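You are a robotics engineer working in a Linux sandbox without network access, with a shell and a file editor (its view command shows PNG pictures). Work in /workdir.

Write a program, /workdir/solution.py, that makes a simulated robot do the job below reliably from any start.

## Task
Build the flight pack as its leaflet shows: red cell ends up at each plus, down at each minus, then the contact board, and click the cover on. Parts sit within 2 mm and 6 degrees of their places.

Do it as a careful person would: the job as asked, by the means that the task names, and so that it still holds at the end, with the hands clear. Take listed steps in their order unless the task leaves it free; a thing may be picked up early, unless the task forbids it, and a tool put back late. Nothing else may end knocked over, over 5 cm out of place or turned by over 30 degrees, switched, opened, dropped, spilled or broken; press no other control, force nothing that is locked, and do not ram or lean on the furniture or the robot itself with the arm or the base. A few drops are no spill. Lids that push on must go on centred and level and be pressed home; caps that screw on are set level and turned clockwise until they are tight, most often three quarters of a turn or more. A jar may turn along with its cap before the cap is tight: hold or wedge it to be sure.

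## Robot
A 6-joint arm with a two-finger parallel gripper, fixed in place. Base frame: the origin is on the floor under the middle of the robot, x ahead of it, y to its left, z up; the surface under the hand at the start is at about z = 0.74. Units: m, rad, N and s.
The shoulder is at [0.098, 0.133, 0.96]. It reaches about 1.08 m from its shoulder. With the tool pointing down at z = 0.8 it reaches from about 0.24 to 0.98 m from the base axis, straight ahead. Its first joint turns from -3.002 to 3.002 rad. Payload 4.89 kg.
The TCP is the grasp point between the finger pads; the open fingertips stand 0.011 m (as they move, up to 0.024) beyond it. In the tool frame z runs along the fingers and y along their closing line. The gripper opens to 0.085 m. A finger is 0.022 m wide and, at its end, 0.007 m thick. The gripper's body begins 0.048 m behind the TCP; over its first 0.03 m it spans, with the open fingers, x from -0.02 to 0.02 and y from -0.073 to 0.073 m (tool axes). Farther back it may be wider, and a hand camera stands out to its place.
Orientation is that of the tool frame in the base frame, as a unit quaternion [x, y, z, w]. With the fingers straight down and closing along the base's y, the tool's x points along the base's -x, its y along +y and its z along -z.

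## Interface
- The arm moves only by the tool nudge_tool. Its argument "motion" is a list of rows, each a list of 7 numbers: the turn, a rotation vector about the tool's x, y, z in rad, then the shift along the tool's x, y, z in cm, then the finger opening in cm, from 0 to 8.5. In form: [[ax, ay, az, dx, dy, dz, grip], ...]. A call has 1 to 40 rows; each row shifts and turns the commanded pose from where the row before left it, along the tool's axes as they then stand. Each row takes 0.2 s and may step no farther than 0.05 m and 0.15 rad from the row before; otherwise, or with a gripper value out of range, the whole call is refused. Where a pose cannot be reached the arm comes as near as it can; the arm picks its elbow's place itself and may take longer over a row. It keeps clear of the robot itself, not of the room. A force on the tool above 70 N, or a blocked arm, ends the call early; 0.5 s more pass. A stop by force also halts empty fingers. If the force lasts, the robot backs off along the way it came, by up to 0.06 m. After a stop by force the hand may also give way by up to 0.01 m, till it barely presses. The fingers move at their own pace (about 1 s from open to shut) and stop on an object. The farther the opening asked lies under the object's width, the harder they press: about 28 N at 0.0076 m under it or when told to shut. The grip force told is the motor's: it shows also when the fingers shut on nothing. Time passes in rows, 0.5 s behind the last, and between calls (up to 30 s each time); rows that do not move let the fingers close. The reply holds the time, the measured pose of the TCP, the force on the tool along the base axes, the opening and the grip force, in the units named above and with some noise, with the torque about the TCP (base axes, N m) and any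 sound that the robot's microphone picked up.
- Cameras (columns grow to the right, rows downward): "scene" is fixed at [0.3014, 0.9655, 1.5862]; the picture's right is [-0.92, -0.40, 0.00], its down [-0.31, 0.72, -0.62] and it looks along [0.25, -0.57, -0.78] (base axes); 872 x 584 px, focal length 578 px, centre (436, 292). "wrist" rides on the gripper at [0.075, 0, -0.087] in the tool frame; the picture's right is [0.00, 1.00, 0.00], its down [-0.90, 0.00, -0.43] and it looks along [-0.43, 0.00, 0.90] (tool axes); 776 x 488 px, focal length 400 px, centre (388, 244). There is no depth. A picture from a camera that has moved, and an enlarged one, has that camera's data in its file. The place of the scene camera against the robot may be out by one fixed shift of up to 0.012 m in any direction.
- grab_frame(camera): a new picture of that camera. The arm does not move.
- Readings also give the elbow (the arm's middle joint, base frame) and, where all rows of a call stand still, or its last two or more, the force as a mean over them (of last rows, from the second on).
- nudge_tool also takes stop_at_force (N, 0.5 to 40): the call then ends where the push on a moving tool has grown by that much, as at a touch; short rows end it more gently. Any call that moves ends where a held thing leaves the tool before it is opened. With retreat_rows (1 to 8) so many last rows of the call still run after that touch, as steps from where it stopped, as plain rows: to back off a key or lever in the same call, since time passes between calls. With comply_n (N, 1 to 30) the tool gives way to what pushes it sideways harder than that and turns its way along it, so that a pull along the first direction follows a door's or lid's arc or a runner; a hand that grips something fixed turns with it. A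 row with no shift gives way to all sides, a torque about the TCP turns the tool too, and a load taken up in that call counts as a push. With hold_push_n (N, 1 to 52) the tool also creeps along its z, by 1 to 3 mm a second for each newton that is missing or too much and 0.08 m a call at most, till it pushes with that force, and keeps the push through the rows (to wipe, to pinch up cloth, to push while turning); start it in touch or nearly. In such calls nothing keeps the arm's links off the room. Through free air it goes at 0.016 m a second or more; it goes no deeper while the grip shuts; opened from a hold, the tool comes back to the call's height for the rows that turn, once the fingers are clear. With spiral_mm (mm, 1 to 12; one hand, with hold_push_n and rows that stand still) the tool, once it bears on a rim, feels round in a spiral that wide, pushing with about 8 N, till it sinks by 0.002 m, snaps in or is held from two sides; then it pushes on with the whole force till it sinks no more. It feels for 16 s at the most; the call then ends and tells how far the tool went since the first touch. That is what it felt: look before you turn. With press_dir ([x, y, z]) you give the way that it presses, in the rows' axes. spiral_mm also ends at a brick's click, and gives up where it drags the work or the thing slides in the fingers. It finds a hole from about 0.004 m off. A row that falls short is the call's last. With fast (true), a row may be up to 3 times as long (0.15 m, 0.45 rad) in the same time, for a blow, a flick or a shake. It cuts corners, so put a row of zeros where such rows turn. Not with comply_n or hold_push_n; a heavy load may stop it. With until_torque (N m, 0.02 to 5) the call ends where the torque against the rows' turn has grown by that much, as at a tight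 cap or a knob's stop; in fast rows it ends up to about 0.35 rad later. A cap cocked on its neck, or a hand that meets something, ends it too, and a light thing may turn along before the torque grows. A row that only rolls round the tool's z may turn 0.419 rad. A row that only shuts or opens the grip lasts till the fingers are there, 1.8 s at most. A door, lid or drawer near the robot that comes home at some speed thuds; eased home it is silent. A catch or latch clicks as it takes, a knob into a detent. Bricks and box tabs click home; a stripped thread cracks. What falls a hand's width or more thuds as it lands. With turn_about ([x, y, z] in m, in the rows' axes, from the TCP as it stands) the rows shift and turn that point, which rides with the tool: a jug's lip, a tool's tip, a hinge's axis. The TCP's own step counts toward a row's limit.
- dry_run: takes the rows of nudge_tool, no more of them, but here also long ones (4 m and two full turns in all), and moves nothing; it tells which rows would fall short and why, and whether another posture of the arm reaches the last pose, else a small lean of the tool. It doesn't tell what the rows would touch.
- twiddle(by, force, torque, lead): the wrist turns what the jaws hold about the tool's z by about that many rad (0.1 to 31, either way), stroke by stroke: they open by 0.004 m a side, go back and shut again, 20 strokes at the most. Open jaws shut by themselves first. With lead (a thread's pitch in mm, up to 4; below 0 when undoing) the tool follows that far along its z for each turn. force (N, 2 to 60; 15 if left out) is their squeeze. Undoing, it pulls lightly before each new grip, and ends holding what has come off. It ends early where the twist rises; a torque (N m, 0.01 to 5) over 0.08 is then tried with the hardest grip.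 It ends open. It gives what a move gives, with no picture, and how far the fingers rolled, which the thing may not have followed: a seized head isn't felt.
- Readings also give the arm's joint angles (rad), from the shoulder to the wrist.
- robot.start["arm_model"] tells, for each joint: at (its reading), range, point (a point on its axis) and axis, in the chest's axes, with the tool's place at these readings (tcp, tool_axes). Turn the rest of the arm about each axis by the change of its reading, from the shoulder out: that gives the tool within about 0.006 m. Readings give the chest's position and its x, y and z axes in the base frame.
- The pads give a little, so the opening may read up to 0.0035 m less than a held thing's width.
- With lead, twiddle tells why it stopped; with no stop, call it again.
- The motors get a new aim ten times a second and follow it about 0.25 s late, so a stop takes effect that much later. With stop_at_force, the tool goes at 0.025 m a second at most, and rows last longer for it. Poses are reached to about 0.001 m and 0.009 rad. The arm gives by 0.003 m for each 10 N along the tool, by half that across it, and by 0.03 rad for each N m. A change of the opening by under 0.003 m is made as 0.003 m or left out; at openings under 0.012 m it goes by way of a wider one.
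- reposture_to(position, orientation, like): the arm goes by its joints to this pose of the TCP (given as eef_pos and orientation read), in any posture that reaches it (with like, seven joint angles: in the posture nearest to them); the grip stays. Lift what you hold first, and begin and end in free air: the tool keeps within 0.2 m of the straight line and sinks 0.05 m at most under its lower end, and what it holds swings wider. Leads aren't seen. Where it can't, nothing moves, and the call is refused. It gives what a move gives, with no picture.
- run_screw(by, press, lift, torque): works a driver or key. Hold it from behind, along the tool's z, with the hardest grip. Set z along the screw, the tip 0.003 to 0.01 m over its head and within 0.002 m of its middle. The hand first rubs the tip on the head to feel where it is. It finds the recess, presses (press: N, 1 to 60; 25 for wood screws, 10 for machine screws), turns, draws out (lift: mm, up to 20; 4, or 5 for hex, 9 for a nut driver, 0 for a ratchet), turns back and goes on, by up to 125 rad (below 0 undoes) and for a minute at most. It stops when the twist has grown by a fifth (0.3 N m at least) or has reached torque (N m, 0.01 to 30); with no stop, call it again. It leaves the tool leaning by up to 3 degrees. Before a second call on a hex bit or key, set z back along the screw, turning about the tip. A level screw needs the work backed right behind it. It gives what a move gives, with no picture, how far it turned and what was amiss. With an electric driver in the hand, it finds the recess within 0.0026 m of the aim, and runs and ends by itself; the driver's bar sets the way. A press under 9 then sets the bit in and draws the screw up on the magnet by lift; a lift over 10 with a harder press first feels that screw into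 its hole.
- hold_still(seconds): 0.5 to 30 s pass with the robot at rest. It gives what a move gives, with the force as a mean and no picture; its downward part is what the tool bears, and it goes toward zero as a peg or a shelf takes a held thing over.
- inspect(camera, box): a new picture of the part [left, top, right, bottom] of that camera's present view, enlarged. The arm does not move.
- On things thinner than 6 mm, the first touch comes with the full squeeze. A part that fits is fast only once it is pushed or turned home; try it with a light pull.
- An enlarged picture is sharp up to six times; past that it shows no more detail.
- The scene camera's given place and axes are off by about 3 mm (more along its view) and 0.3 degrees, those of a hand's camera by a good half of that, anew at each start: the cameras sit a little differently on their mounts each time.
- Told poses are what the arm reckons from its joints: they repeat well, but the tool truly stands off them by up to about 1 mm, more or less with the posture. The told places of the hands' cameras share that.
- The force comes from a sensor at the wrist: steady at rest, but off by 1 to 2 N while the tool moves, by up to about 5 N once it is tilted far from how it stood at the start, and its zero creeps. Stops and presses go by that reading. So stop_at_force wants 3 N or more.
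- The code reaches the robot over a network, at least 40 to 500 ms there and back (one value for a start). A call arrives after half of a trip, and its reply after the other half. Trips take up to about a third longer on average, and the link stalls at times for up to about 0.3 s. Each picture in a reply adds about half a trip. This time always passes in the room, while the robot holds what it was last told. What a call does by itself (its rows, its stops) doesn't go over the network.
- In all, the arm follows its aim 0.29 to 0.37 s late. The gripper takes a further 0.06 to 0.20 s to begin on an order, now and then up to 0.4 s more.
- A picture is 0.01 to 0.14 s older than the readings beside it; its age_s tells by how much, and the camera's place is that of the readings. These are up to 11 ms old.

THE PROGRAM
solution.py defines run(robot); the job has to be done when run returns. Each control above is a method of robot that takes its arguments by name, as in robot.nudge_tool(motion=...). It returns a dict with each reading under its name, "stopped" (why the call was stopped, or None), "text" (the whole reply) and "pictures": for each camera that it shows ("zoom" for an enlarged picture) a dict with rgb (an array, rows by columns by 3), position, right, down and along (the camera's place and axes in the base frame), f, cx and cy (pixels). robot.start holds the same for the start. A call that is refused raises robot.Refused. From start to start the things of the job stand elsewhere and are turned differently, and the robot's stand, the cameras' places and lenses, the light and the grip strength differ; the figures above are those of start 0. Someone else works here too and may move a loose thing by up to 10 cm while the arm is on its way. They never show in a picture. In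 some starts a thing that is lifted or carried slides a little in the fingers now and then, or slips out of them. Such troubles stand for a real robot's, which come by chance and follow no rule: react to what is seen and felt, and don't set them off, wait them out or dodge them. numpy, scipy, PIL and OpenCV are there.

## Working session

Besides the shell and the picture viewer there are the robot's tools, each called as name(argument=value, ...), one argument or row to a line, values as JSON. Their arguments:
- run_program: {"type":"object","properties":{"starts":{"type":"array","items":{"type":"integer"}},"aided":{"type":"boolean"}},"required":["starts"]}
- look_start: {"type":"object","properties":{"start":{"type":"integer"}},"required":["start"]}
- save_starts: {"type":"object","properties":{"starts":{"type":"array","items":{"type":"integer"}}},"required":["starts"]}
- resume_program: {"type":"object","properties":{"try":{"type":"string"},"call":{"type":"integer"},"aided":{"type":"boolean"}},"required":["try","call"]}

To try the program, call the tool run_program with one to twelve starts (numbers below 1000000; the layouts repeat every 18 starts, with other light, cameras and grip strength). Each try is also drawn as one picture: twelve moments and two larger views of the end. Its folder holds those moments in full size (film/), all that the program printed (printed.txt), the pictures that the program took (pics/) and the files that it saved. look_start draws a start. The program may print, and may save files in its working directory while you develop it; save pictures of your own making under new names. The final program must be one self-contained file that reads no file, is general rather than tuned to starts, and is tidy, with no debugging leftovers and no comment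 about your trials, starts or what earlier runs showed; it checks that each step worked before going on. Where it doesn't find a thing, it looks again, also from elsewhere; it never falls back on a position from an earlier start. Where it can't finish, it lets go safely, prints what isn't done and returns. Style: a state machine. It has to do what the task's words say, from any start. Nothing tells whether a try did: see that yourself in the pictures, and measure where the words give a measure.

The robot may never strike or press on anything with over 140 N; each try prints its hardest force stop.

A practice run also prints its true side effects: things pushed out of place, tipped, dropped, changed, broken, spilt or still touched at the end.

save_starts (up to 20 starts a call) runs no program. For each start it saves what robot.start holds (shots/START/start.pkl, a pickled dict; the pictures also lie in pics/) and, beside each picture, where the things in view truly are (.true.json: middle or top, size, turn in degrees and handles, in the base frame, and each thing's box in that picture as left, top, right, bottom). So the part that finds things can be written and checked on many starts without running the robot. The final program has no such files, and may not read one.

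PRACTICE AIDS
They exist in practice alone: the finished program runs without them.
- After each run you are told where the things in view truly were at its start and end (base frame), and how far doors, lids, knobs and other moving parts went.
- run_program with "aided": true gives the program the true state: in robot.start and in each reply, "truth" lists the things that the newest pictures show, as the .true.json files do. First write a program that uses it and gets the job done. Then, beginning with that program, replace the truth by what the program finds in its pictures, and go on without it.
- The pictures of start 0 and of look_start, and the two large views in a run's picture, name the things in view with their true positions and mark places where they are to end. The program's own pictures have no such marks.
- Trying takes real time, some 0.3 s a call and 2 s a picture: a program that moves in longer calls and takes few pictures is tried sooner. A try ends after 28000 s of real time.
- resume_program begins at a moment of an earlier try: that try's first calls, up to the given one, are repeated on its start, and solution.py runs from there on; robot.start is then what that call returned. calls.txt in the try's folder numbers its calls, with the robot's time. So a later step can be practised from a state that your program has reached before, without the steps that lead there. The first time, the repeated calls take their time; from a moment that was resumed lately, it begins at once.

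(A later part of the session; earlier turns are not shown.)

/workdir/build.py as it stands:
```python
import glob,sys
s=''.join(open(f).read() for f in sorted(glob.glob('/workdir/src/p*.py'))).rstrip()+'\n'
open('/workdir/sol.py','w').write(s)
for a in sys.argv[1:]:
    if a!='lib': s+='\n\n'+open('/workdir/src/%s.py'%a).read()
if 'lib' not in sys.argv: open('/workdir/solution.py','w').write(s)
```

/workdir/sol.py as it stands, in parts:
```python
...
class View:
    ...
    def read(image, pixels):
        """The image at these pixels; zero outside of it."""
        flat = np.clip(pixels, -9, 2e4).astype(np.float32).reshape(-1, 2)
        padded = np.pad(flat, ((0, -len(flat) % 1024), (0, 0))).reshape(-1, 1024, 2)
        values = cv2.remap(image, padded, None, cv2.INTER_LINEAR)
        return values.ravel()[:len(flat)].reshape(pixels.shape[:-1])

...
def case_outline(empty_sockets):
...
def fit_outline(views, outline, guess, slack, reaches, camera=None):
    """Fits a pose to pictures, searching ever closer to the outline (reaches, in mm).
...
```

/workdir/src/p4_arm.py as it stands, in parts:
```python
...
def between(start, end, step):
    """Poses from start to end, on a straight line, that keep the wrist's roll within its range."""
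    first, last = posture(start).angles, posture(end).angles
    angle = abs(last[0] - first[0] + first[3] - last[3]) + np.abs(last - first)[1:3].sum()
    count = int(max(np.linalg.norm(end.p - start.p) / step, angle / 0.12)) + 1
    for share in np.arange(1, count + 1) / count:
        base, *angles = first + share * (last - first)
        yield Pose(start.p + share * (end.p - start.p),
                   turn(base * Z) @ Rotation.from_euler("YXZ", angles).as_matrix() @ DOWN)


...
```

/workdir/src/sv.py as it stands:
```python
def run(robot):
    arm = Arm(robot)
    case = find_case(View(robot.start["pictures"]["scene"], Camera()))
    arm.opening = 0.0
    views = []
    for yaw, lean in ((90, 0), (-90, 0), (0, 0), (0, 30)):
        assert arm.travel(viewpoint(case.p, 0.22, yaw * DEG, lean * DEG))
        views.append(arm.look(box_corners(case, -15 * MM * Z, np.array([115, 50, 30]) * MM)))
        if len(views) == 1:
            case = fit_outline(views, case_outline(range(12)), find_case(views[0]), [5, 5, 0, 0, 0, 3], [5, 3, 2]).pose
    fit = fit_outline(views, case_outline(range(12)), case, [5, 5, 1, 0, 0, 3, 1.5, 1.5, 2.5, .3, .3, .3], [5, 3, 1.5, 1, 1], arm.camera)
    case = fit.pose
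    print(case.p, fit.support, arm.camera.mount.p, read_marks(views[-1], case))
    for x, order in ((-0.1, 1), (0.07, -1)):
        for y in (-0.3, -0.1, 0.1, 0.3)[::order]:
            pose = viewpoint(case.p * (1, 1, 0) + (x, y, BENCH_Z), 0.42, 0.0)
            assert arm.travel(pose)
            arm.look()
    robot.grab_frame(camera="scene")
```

View /workdir/tmp/a.png

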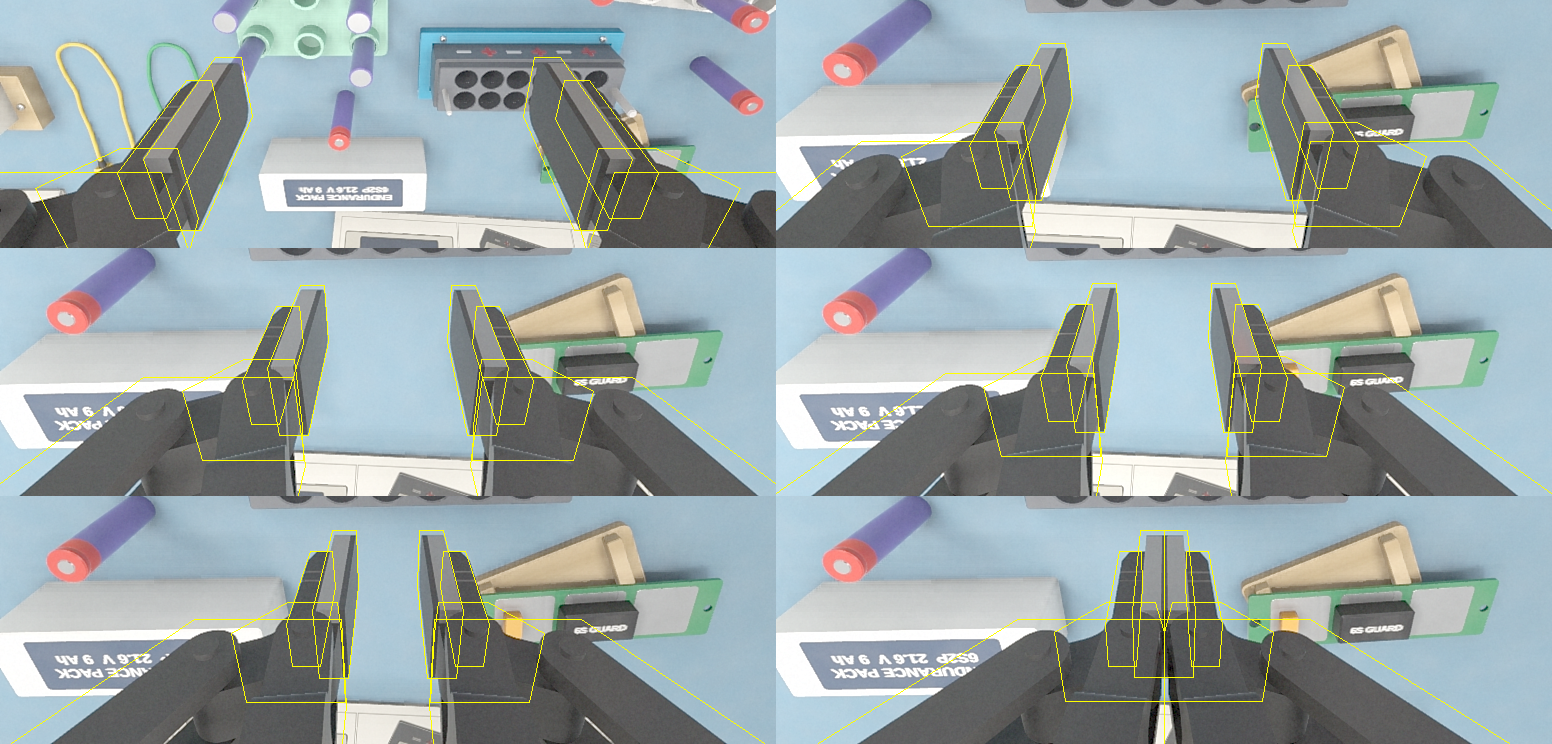

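run_program(
  starts=[0,1,2,3,4,5,6,7,8],
  aided=true,
)

```text
start 0: the program ran to its end; ended at 46 s after 25 calls; force stops 0; side effects: none; picture: runs/010_start0/film.png
truly, at the start (base frame, m): purple lithium cell middle [0.532, 0.769, 0.775], turned 100.0 degrees; purple lithium cell middle [0.445, 0.129, 0.775], turned 6.0 degrees; purple lithium cell middle [0.463, 0.599, 0.781], turned -7.0 degrees; purple lithium cell middle [0.457, 0.545, 0.781], turned -7.0 degrees; purple lithium cell middle [0.541, 0.664, 0.781], turned 172.0 degrees; purple lithium cell middle [0.686, 0.619, 0.775], turned 20.0 degrees; purple lithium cell middle [0.51, 0.251, 0.781], turned 0.0 degrees; purple lithium cell middle [0.564, 0.251, 0.781], turned 0.0 degrees; purple lithium cell middle [0.479, 0.466, 0.775], turned -96.0 degrees; purple lithium cell middle [0.638, 0.254, 0.775], turned -154.0 degrees; purple lithium cell middle [0.51, 0.143, 0.781], turned 0.0 degrees; purple lithium cell middle [0.564, 0.143, 0.781], turned 0.0 degrees; green contact board middle [0.704, 0.486, 0.764], turned 116.0 degrees; pack cover middle [0.706, 0.271, 0.767], turned -87.0 degrees; yellow signal lead middle [0.652, -0.05, 0.743]; green signal lead middle [0.652, 0.04, 0.743]
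truly, at the end (base frame, m): purple lithium cell middle [0.532, 0.769, 0.775], turned 100.0 degrees; purple lithium cell middle [0.445, 0.129, 0.775], turned 6.0 degrees; purple lithium cell middle [0.463, 0.599, 0.781], turned -7.0 degrees; purple lithium cell middle [0.457, 0.545, 0.781], turned -7.0 degrees; purple lithium cell middle [0.541, 0.664, 0.781], turned 172.0 degrees; purple lithium cell middle [0.686, 0.619, 0.775], turned 20.0 degrees; purple lithium cell middle [0.51, 0.251, 0.781], turned 0.0 degrees; purple lithium cell middle [0.564, 0.251, 0.781], turned 0.0 degrees; purple lithium cell middle [0.479, 0.466, 0.775], turned -96.0 degrees; purple lithium cell middle [0.638, 0.254, 0.775], turned -154.0 degrees; purple lithium cell middle [0.51, 0.143, 0.781], turned 0.0 degrees; purple lithium cell middle [0.564, 0.143, 0.781], turned 0.0 degrees; green contact board middle [0.704, 0.486, 0.764], turned 116.0 degrees; pack cover middle [0.706, 0.271, 0.767], turned -87.0 degrees; green signal lead middle [0.652, 0.04, 0.743]; green signal plug middle [0.761, 0.062, 0.746], turned -90.0 degrees
[0.59677912 0.40990738 0.7895864 ] 0.9391560353287537 [-0.00026952 -0.00063209 -0.00156775] [ True False  True False  True False]

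start 1: the program ran to its end; ended at 2 s after 1 calls; force stops 0; side effects: none; picture: runs/010_start1/film.png
truly, at the start (base frame, m): purple lithium cell middle [0.436, 0.603, 0.775], turned 58.0 degrees; purple lithium cell middle [0.451, 0.185, 0.775], turned 177.0 degrees; purple lithium cell middle [0.542, 0.655, 0.781], turned -10.0 degrees; purple lithium cell middle [0.532, 0.602, 0.781], turned -10.0 degrees; purple lithium cell middle [0.579, 0.716, 0.781], turned 112.0 degrees; purple lithium cell middle [0.652, 0.652, 0.753], turned -115.0 degrees; purple lithium cell middle [0.51, 0.251, 0.781], turned 0.0 degrees; purple lithium cell middle [0.564, 0.251, 0.781], turned 0.0 degrees; purple lithium cell middle [0.511, 0.514, 0.775], turned -21.0 degrees; purple lithium cell middle [0.532, 0.311, 0.775], turned 132.0 degrees; purple lithium cell middle [0.51, 0.143, 0.781], turned 0.0 degrees; purple lithium cell middle [0.564, 0.143, 0.781], turned 0.0 degrees; green contact board middle [0.724, 0.533, 0.759], turned 82.0 degrees; pack cover middle [0.696, 0.231, 0.767], turned -98.0 degrees; green cell stand middle [0.537, 0.197, 0.752], turned -90.0 degrees; green signal lead middle [0.652, 0.04, 0.743]
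truly, at the end (base frame, m): purple lithium cell middle [0.436, 0.603, 0.775], turned 58.0 degrees; purple lithium cell middle [0.451, 0.185, 0.775], turned 177.0 degrees; purple lithium cell middle [0.542, 0.655, 0.781], turned -10.0 degrees; purple lithium cell middle [0.532, 0.602, 0.781], turned -10.0 degrees; purple lithium cell middle [0.579, 0.716, 0.781], turned 112.0 degrees; purple lithium cell middle [0.652, 0.652, 0.753], turned -115.0 degrees; purple lithium cell middle [0.51, 0.251, 0.781], turned 0.0 degrees; purple lithium cell middle [0.564, 0.251, 0.781], turned 0.0 degrees; purple lithium cell middle [0.511, 0.514, 0.775], turned -21.0 degrees; purple lithium cell middle [0.532, 0.311, 0.775], turned 132.0 degrees; purple lithium cell middle [0.51, 0.143, 0.781], turned 0.0 degrees; purple lithium cell middle [0.564, 0.143, 0.781], turned 0.0 degrees; green contact board middle [0.724, 0.533, 0.759], turned 82.0 degrees; pack cover middle [0.696, 0.231, 0.767], turned -98.0 degrees; green cell stand middle [0.537, 0.197, 0.752], turned -90.0 degrees; green signal lead middle [0.652, 0.04, 0.743]
Traceback (most recent call last):
  File "solution.py", line 710, in run
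    _run(r)
    ~~~~^^^
  File "solution.py", line 674, in run
    assert arm.travel(viewpoint(case.p, 0.22, yaw * DEG, lean * DEG))
           ~~~~~~~~~~^^^^^^^^^^^^^^^^^^^^^^^^^^^^^^^^^^^^^^^^^^^^^^^^
  File "solution.py", line 633, in travel
    return self.follow(path)
           ~~~~~~~~~~~^^^^^^
  File "solution.py", line 604, in follow
    self.note(self.robot.nudge_tool(motion=rows, **guards))
              ~~~~~~~~~~~~~~~~~~~~~^^^^^^^^^^^^^^^^^^^^^^^
  File "solution.py", line 700, in call
    rep = getattr(s._r, name)(**kw)
Refused: row 1 steps farther than a row can; nothing moved

start 2: the program ran to its end; ended at 47 s after 25 calls; force stops 0; side effects: none; picture: runs/010_start2/film.png
truly, at the start (base frame, m): purple lithium cell middle [0.57, 0.745, 0.775], turned 68.0 degrees; purple lithium cell middle [0.562, 0.239, 0.775], turned -103.0 degrees; purple lithium cell middle [0.556, 0.578, 0.781], turned -7.0 degrees; purple lithium cell middle [0.549, 0.524, 0.781], turned -7.0 degrees; purple lithium cell middle [0.699, 0.608, 0.775], turned -66.0 degrees; purple lithium cell middle [0.609, 0.571, 0.781], turned -7.0 degrees; purple lithium cell middle [0.61, 0.251, 0.781], turned 0.0 degrees; purple lithium cell middle [0.664, 0.251, 0.781], turned 0.0 degrees; purple lithium cell middle [0.587, 0.447, 0.775], turned -92.0 degrees; purple lithium cell middle [0.745, 0.227, 0.775], turned 157.0 degrees; purple lithium cell middle [0.61, 0.143, 0.781], turned 0.0 degrees; purple lithium cell middle [0.664, 0.143, 0.781], turned 0.0 degrees; green contact board middle [0.83, 0.542, 0.764], turned 94.0 degrees; pack cover middle [0.834, 0.226, 0.767], turned -90.0 degrees; green cell stand middle [0.637, 0.197, 0.752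], turned -90.0 degrees; cell case middle [0.697, 0.41, 0.782], turned -90.0 degrees
truly, at the end (base frame, m): purple lithium cell middle [0.57, 0.745, 0.775], turned 68.0 degrees; purple lithium cell middle [0.562, 0.239, 0.775], turned -103.0 degrees; purple lithium cell middle [0.556, 0.578, 0.781], turned -7.0 degrees; purple lithium cell middle [0.549, 0.524, 0.781], turned -7.0 degrees; purple lithium cell middle [0.699, 0.608, 0.775], turned -66.0 degrees; purple lithium cell middle [0.609, 0.571, 0.781], turned -7.0 degrees; purple lithium cell middle [0.61, 0.251, 0.781], turned 0.0 degrees; purple lithium cell middle [0.664, 0.251, 0.781], turned 0.0 degrees; purple lithium cell middle [0.587, 0.447, 0.775], turned -92.0 degrees; purple lithium cell middle [0.745, 0.227, 0.775], turned 157.0 degrees; purple lithium cell middle [0.61, 0.143, 0.781], turned 0.0 degrees; purple lithium cell middle [0.664, 0.143, 0.781], turned 0.0 degrees; green contact board middle [0.83, 0.542, 0.764], turned 94.0 degrees; pack cover middle [0.834, 0.226, 0.767], turned -90.0 degrees; green signal lead middle [0.752, 0.04, 0.743]; green signal plug middle [0.861, 0.062, 0.746], turned -90.0 degrees
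[0.69746847 0.41062304 0.79023097] 0.9349112426035503 [-0.0002107   0.00024282  0.00261037] [ True False  True False  True False]

start 3: the program ran to its end; ended at 42 s after 25 calls; force stops 0; side effects: none; picture: runs/010_start3/film.png
truly, at the start (base frame, m): purple lithium cell middle [0.526, 0.642, 0.781], turned 88.0 degrees; purple lithium cell middle [0.487, 0.205, 0.775], turned 128.0 degrees; purple lithium cell middle [0.505, 0.561, 0.781], turned 13.0 degrees; purple lithium cell middle [0.517, 0.509, 0.781], turned 13.0 degrees; purple lithium cell middle [0.587, 0.683, 0.775], turned 67.0 degrees; purple lithium cell middle [0.696, 0.624, 0.775], turned 95.0 degrees; purple lithium cell middle [0.569, 0.162, 0.781], turned -3.0 degrees; purple lithium cell middle [0.623, 0.159, 0.781], turned -3.0 degrees; purple lithium cell middle [0.583, 0.543, 0.781], turned 163.0 degrees; purple lithium cell middle [0.621, 0.105, 0.781], turned -3.0 degrees; purple lithium cell middle [0.564, 0.054, 0.781], turned -3.0 degrees; purple lithium cell middle [0.618, 0.051, 0.781], turned -3.0 degrees; green contact board middle [0.77, 0.485, 0.764], turned -87.0 degrees; pack cover middle [0.742, 0.18, 0.767], turned -95.0 degrees; green cell stand middle [0.594, 0.107, 0.752], turned -93.0 degrees; green signal lead middle [0.702, -0.01, 0.743]
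truly, at the end (base frame, m): purple lithium cell middle [0.526, 0.642, 0.781], turned 88.0 degrees; purple lithium cell middle [0.487, 0.205, 0.775], turned 128.0 degrees; purple lithium cell middle [0.505, 0.561, 0.781], turned 13.0 degrees; purple lithium cell middle [0.517, 0.509, 0.781], turned 13.0 degrees; purple lithium cell middle [0.587, 0.683, 0.775], turned 67.0 degrees; purple lithium cell middle [0.696, 0.624, 0.775], turned 95.0 degrees; purple lithium cell middle [0.569, 0.162, 0.781], turned -3.0 degrees; purple lithium cell middle [0.623, 0.159, 0.781], turned -3.0 degrees; purple lithium cell middle [0.583, 0.543, 0.781], turned 163.0 degrees; purple lithium cell middle [0.621, 0.105, 0.781], turned -3.0 degrees; purple lithium cell middle [0.564, 0.054, 0.781], turned -3.0 degrees; purple lithium cell middle [0.618, 0.051, 0.781], turned -3.0 degrees; green contact board middle [0.77, 0.485, 0.764], turned -87.0 degrees; pack cover middle [0.742, 0.18, 0.767], turned -95.0 degrees; green signal lead middle [0.702, -0.01, 0.743]; green cell stand middle [0.594, 0.107, 0.752], turned -93.0 degrees
[0.64688669 0.35960776 0.78853066] 0.8551587301587301 [-0.00087371 -0.00109228  0.0051561 ] [ True False  True False  True False]

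start 4: the program ran to its end; ended at 2 s after 1 calls; force stops 0; side effects: none; picture: runs/010_start4/film.png
truly, at the start (base frame, m): purple lithium cell middle [0.514, 0.472, 0.775], turned -28.0 degrees; purple lithium cell middle [0.546, 0.202, 0.775], turned -135.0 degrees; purple lithium cell middle [0.572, 0.48, 0.781], turned 0.0 degrees; purple lithium cell middle [0.571, 0.426, 0.781], turned 0.0 degrees; purple lithium cell middle [0.749, 0.578, 0.775], turned -145.0 degrees; purple lithium cell middle [0.626, 0.479, 0.781], turned 0.0 degrees; purple lithium cell middle [0.65, 0.159, 0.781], turned 5.0 degrees; purple lithium cell middle [0.704, 0.165, 0.781], turned 5.0 degrees; purple lithium cell middle [0.778, 0.504, 0.775], turned -146.0 degrees; purple lithium cell middle [0.686, 0.124, 0.781], turned 136.0 degrees; purple lithium cell middle [0.66, 0.052, 0.781], turned 5.0 degrees; purple lithium cell middle [0.714, 0.057, 0.781], turned 5.0 degrees; green contact board middle [0.885, 0.339, 0.764], turned -92.0 degrees; pack cover middle [0.808, 0.145, 0.767], turned -92.0 degrees; green cell stand middle [0.682, 0.108, 0.752], turned -85.0 degrees; cell case middle [0.697, 0.31, 0.782], turned -90.0 degrees
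truly, at the end (base frame, m): purple lithium cell middle [0.514, 0.472, 0.775], turned -28.0 degrees; purple lithium cell middle [0.546, 0.202, 0.775], turned -135.0 degrees; purple lithium cell middle [0.572, 0.48, 0.781], turned 0.0 degrees; purple lithium cell middle [0.571, 0.426, 0.781], turned 0.0 degrees; purple lithium cell middle [0.749, 0.578, 0.775], turned -145.0 degrees; purple lithium cell middle [0.626, 0.479, 0.781], turned 0.0 degrees; purple lithium cell middle [0.65, 0.159, 0.781], turned 5.0 degrees; purple lithium cell middle [0.704, 0.165, 0.781], turned 5.0 degrees; purple lithium cell middle [0.778, 0.504, 0.775], turned -146.0 degrees; purple lithium cell middle [0.686, 0.124, 0.781], turned 136.0 degrees; purple lithium cell middle [0.66, 0.052, 0.781], turned 5.0 degrees; purple lithium cell middle [0.714, 0.057, 0.781], turned 5.0 degrees; green contact board middle [0.885, 0.339, 0.764], turned -92.0 degrees; pack cover middle [0.808, 0.145, 0.767], turned -92.0 degrees; green cell stand middle [0.682, 0.108, 0.752], turned -85.0 degrees; cell case middle [0.697, 0.31, 0.782], turned -90.0 degrees
Traceback (most recent call last):
  File "solution.py", line 710, in run
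    _run(r)
    ~~~~^^^
  File "solution.py", line 674, in run
    assert arm.travel(viewpoint(case.p, 0.22, yaw * DEG, lean * DEG))
           ~~~~~~~~~~^^^^^^^^^^^^^^^^^^^^^^^^^^^^^^^^^^^^^^^^^^^^^^^^
  File "solution.py", line 633, in travel
    return self.follow(path)
           ~~~~~~~~~~~^^^^^^
  File "solution.py", line 604, in follow
    self.note(self.robot.nudge_tool(motion=rows, **guards))
              ~~~~~~~~~~~~~~~~~~~~~^^^^^^^^^^^^^^^^^^^^^^^
  File "solution.py", line 700, in call
    rep = getattr(s._r, name)(**kw)
Refused: row 1 steps farther than a row can; nothing moved

start 5: the program ran to its end; ended at 2 s after 1 calls; force stops 0; side effects: none; picture: runs/010_start5/film.png
truly, at the start (base frame, m): purple lithium cell middle [0.523, 0.741, 0.75], turned -159.0 degrees; purple lithium cell middle [0.5, 0.193, 0.775], turned 98.0 degrees; purple lithium cell middle [0.53, 0.624, 0.781], turned -19.0 degrees; purple lithium cell middle [0.513, 0.573, 0.781], turned -19.0 degrees; purple lithium cell middle [0.544, 0.756, 0.775], turned 3.0 degrees; purple lithium cell middle [0.66, 0.717, 0.775], turned -172.0 degrees; purple lithium cell middle [0.56, 0.251, 0.781], turned 0.0 degrees; purple lithium cell middle [0.614, 0.251, 0.781], turned 0.0 degrees; purple lithium cell middle [0.679, 0.591, 0.775], turned -23.0 degrees; purple lithium cell middle [0.67, 0.155, 0.775], turned 2.0 degrees; purple lithium cell middle [0.56, 0.143, 0.781], turned 0.0 degrees; purple lithium cell middle [0.614, 0.143, 0.781], turned 0.0 degrees; green contact board middle [0.772, 0.581, 0.764], turned 81.0 degrees; pack cover middle [0.749, 0.366, 0.767], turned 75.0 degrees; green cell stand middle [0.587, 0.197, 0.752], turned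 -90.0 degrees; green signal lead middle [0.702, 0.04, 0.743]
truly, at the end (base frame, m): purple lithium cell middle [0.523, 0.741, 0.75], turned -159.0 degrees; purple lithium cell middle [0.5, 0.193, 0.775], turned 98.0 degrees; purple lithium cell middle [0.53, 0.624, 0.781], turned -19.0 degrees; purple lithium cell middle [0.513, 0.573, 0.781], turned -19.0 degrees; purple lithium cell middle [0.544, 0.756, 0.775], turned 3.0 degrees; purple lithium cell middle [0.66, 0.717, 0.775], turned -172.0 degrees; purple lithium cell middle [0.56, 0.251, 0.781], turned 0.0 degrees; purple lithium cell middle [0.614, 0.251, 0.781], turned 0.0 degrees; purple lithium cell middle [0.679, 0.591, 0.775], turned -23.0 degrees; purple lithium cell middle [0.67, 0.155, 0.775], turned 2.0 degrees; purple lithium cell middle [0.56, 0.143, 0.781], turned 0.0 degrees; purple lithium cell middle [0.614, 0.143, 0.781], turned 0.0 degrees; green contact board middle [0.772, 0.581, 0.764], turned 81.0 degrees; pack cover middle [0.749, 0.366, 0.767], turned 75.0 degrees; green cell stand middle [0.587, 0.197, 0.752], turned -90.0 degrees; green signal lead middle [0.702, 0.04, 0.743]
Traceback (most recent call last):
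  File "solution.py", line 710, in run
    _run(r)
    ~~~~^^^
  File "solution.py", line 674, in run
    assert arm.travel(viewpoint(case.p, 0.22, yaw * DEG, lean * DEG))
           ~~~~~~~~~~^^^^^^^^^^^^^^^^^^^^^^^^^^^^^^^^^^^^^^^^^^^^^^^^
  File "solution.py", line 633, in travel
    return self.follow(path)
           ~~~~~~~~~~~^^^^^^
  File "solution.py", line 604, in follow
    self.note(self.robot.nudge_tool(motion=rows, **guards))
              ~~~~~~~~~~~~~~~~~~~~~^^^^^^^^^^^^^^^^^^^^^^^
  File "solution.py", line 700, in call
    rep = getattr(s._r, name)(**kw)
Refused: row 1 steps farther than a row can; nothing moved

start 6: the program ran to its end; ended at 40 s after 25 calls; force stops 0; side effects: none; picture: runs/010_start6/film.png
truly, at the start (base frame, m): purple lithium cell middle [0.589, 0.704, 0.775], turned 96.0 degrees; purple lithium cell middle [0.499, 0.323, 0.775], turned 95.0 degrees; purple lithium cell middle [0.501, 0.511, 0.781], turned -7.0 degrees; purple lithium cell middle [0.494, 0.457, 0.781], turned -7.0 degrees; purple lithium cell middle [0.768, 0.674, 0.775], turned -35.0 degrees; purple lithium cell middle [0.622, 0.648, 0.775], turned 28.0 degrees; purple lithium cell middle [0.55, 0.225, 0.781], turned 3.0 degrees; purple lithium cell middle [0.604, 0.228, 0.781], turned 3.0 degrees; purple lithium cell middle [0.617, 0.588, 0.775], turned -158.0 degrees; purple lithium cell middle [0.705, 0.14, 0.775], turned 11.0 degrees; purple lithium cell middle [0.555, 0.117, 0.781], turned 3.0 degrees; purple lithium cell middle [0.609, 0.12, 0.781], turned 3.0 degrees; green contact board middle [0.811, 0.492, 0.761], turned -91.0 degrees; pack cover middle [0.782, 0.288, 0.767], turned -79.0 degrees
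truly, at the end (base frame, m): purple lithium cell middle [0.499, 0.323, 0.775], turned 95.0 degrees; purple lithium cell middle [0.501, 0.511, 0.781], turned -7.0 degrees; purple lithium cell middle [0.494, 0.457, 0.781], turned -7.0 degrees; purple lithium cell middle [0.768, 0.674, 0.775], turned -35.0 degrees; purple lithium cell middle [0.55, 0.225, 0.781], turned 3.0 degrees; purple lithium cell middle [0.604, 0.228, 0.781], turned 3.0 degrees; purple lithium cell middle [0.617, 0.588, 0.775], turned -158.0 degrees; purple lithium cell middle [0.705, 0.14, 0.775], turned 11.0 degrees; purple lithium cell middle [0.555, 0.117, 0.781], turned 3.0 degrees; purple lithium cell middle [0.609, 0.12, 0.781], turned 3.0 degrees; green contact board middle [0.811, 0.492, 0.761], turned -91.0 degrees; pack cover middle [0.782, 0.288, 0.767], turned -79.0 degrees; green signal lead middle [0.702, 0.04, 0.743]; green signal plug middle [0.811, 0.062, 0.746], turned -90.0 degrees; green cell stand middle [0.579, 0.173, 0.752], turned -87.0 degrees; green signal plug middle [0.811, 0.018, 0.746], turned -90.0 degrees
[0.64606658 0.41031415 0.78939418] 0.8883447600391773 [ 0.00112897  0.00062899 -0.00253859] [ True False  True False  True False]

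start 7: the program ran to its end; ended at 39 s after 25 calls; force stops 0; side effects: none; picture: runs/010_start7/film.png
truly, at the start (base frame, m): purple lithium cell middle [0.658, 0.644, 0.751], turned -71.0 degrees; purple lithium cell middle [0.558, 0.034, 0.775], turned 125.0 degrees; purple lithium cell middle [0.47, 0.562, 0.781], turned 10.0 degrees; purple lithium cell middle [0.48, 0.508, 0.781], turned 10.0 degrees; purple lithium cell middle [0.644, 0.609, 0.775], turned 3.0 degrees; purple lithium cell middle [0.573, 0.626, 0.75], turned -89.0 degrees; purple lithium cell middle [0.469, 0.275, 0.781], turned 2.0 degrees; purple lithium cell middle [0.523, 0.277, 0.781], turned 2.0 degrees; purple lithium cell middle [0.601, 0.52, 0.775], turned 148.0 degrees; purple lithium cell middle [0.525, 0.223, 0.781], turned 2.0 degrees; purple lithium cell middle [0.473, 0.167, 0.781], turned 2.0 degrees; purple lithium cell middle [0.527, 0.169, 0.781], turned 2.0 degrees; green contact board middle [0.707, 0.438, 0.764], turned 84.0 degrees; pack cover middle [0.697, 0.202, 0.767], turned -87.0 degrees
truly, at the end (base frame, m): purple lithium cell middle [0.658, 0.644, 0.751], turned -71.0 degrees; purple lithium cell middle [0.558, 0.034, 0.775], turned 125.0 degrees; purple lithium cell middle [0.47, 0.562, 0.781], turned 10.0 degrees; purple lithium cell middle [0.48, 0.508, 0.781], turned 10.0 degrees; purple lithium cell middle [0.644, 0.609, 0.775], turned 3.0 degrees; purple lithium cell middle [0.573, 0.626, 0.75], turned -89.0 degrees; purple lithium cell middle [0.469, 0.275, 0.781], turned 2.0 degrees; purple lithium cell middle [0.523, 0.277, 0.781], turned 2.0 degrees; purple lithium cell middle [0.601, 0.52, 0.775],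 turned 148.0 degrees; purple lithium cell middle [0.525, 0.223, 0.781], turned 2.0 degrees; purple lithium cell middle [0.473, 0.167, 0.781], turned 2.0 degrees; purple lithium cell middle [0.527, 0.169, 0.781], turned 2.0 degrees; green contact board middle [0.707, 0.438, 0.764], turned 84.0 degrees; pack cover middle [0.697, 0.202, 0.767], turned -87.0 degrees; green signal lead middle [0.652, -0.01, 0.743]; green signal plug middle [0.761, 0.012, 0.746], turned -90.0 degrees
[0.59672006 0.35975873 0.78924958] 0.846078431372549 [-6.21998090e-05 -1.63434876e-03 -9.23858338e-04] [ True False  True False  True False]

start 8: the program ran to its end; ended at 46 s after 25 calls; force stops 0; side effects: none; picture: runs/010_start8/film.png
truly, at the start (base frame, m): purple lithium cell middle [0.432, 0.607, 0.775], turned 43.0 degrees; purple lithium cell middle [0.379, 0.019, 0.775], turned -136.0 degrees; purple lithium cell middle [0.417, 0.447, 0.781], turned 15.0 degrees; purple lithium cell middle [0.43, 0.395, 0.781], turned 15.0 degrees; purple lithium cell middle [0.689, 0.509, 0.775], turned 140.0 degrees; purple lithium cell middle [0.586, 0.486, 0.775], turned 153.0 degrees; purple lithium cell middle [0.46, 0.101, 0.781], turned 0.0 degrees; purple lithium cell middle [0.514, 0.101, 0.781], turned 0.0 degrees; purple lithium cell middle [0.547, 0.381, 0.775], turned -31.0 degrees; purple lithium cell middle [0.573, 0.085, 0.775], turned -153.0 degrees; purple lithium cell middle [0.46, -0.007, 0.781], turned 0.0 degrees; purple lithium cell middle [0.514, -0.007, 0.781], turned 0.0 degrees; green contact board middle [0.651, 0.382, 0.764], turned 83.0 degrees; pack cover middle [0.65, 0.081, 0.767], turned -81.0 degrees; white cell stand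 middle [0.443, 0.454, 0.752], turned -75.0 degrees
truly, at the end (base frame, m): purple lithium cell middle [0.432, 0.607, 0.775], turned 43.0 degrees; purple lithium cell middle [0.379, 0.019, 0.775], turned -136.0 degrees; purple lithium cell middle [0.417, 0.447, 0.781], turned 15.0 degrees; purple lithium cell middle [0.43, 0.395, 0.781], turned 15.0 degrees; purple lithium cell middle [0.689, 0.509, 0.775], turned 140.0 degrees; purple lithium cell middle [0.586, 0.486, 0.775], turned 153.0 degrees; purple lithium cell middle [0.46, 0.101, 0.781], turned 0.0 degrees; purple lithium cell middle [0.514, 0.101, 0.781], turned 0.0 degrees; purple lithium cell middle [0.547, 0.381, 0.775], turned -31.0 degrees; purple lithium cell middle [0.573, 0.085, 0.775], turned -153.0 degrees; purple lithium cell middle [0.46, -0.007, 0.781], turned 0.0 degrees; purple lithium cell middle [0.514, -0.007, 0.781], turned 0.0 degrees; green contact board middle [0.651, 0.382, 0.764], turned 83.0 degrees; pack cover middle [0.65, 0.081, 0.767], turned -81.0 degrees; green signal lead middle [0.602, -0.11, 0.743]; green signal plug middle [0.711, -0.088, 0.746], turned -90.0 degrees
[0.54704853 0.26064414 0.78921135] 0.8536102868447082 [-0.00108047  0.00064374  0.00144663] [ True False  True False  True False]
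```

```bash
cd /workdir && python3 - <<'EOF'
s=open('src/p4_arm.py').read()
s=s.replace('''    angle = abs(last[0] - first[0] + first[3] - last[3]) + np.abs(last - first)[1:3].sum()
    count = int(max(np.linalg.norm(end.p - start.p) / step, angle / 0.12)) + 1''','''    count = int(max(np.linalg.norm(end.p - start.p) / step, np.abs(last - first).sum() / 0.14)) + 1''')
open('src/p4_arm.py','w').write(s)
s=open('src/sv.py').read()
s=s.replace("for yaw, lean in ((90, 0), (-90, 0), (0, 0), (0, 30)):","for yaw, lean, d in ((0, 0, .24), (90, 0, .17), (-90, 0, .17), (0, 30, .22)):").replace("case.p, 0.22,","case.p, d,")
s=s.replace("fit_outline(views, case_outline(range(12)), case, [5, 5, 1,","fit_outline(views[:3], case_outline(range(12)), case, [5, 5, 0,")
open('src/sv.py','w').write(s)
EOF
python3 build.py sv dev
```

```text
(no output)
```

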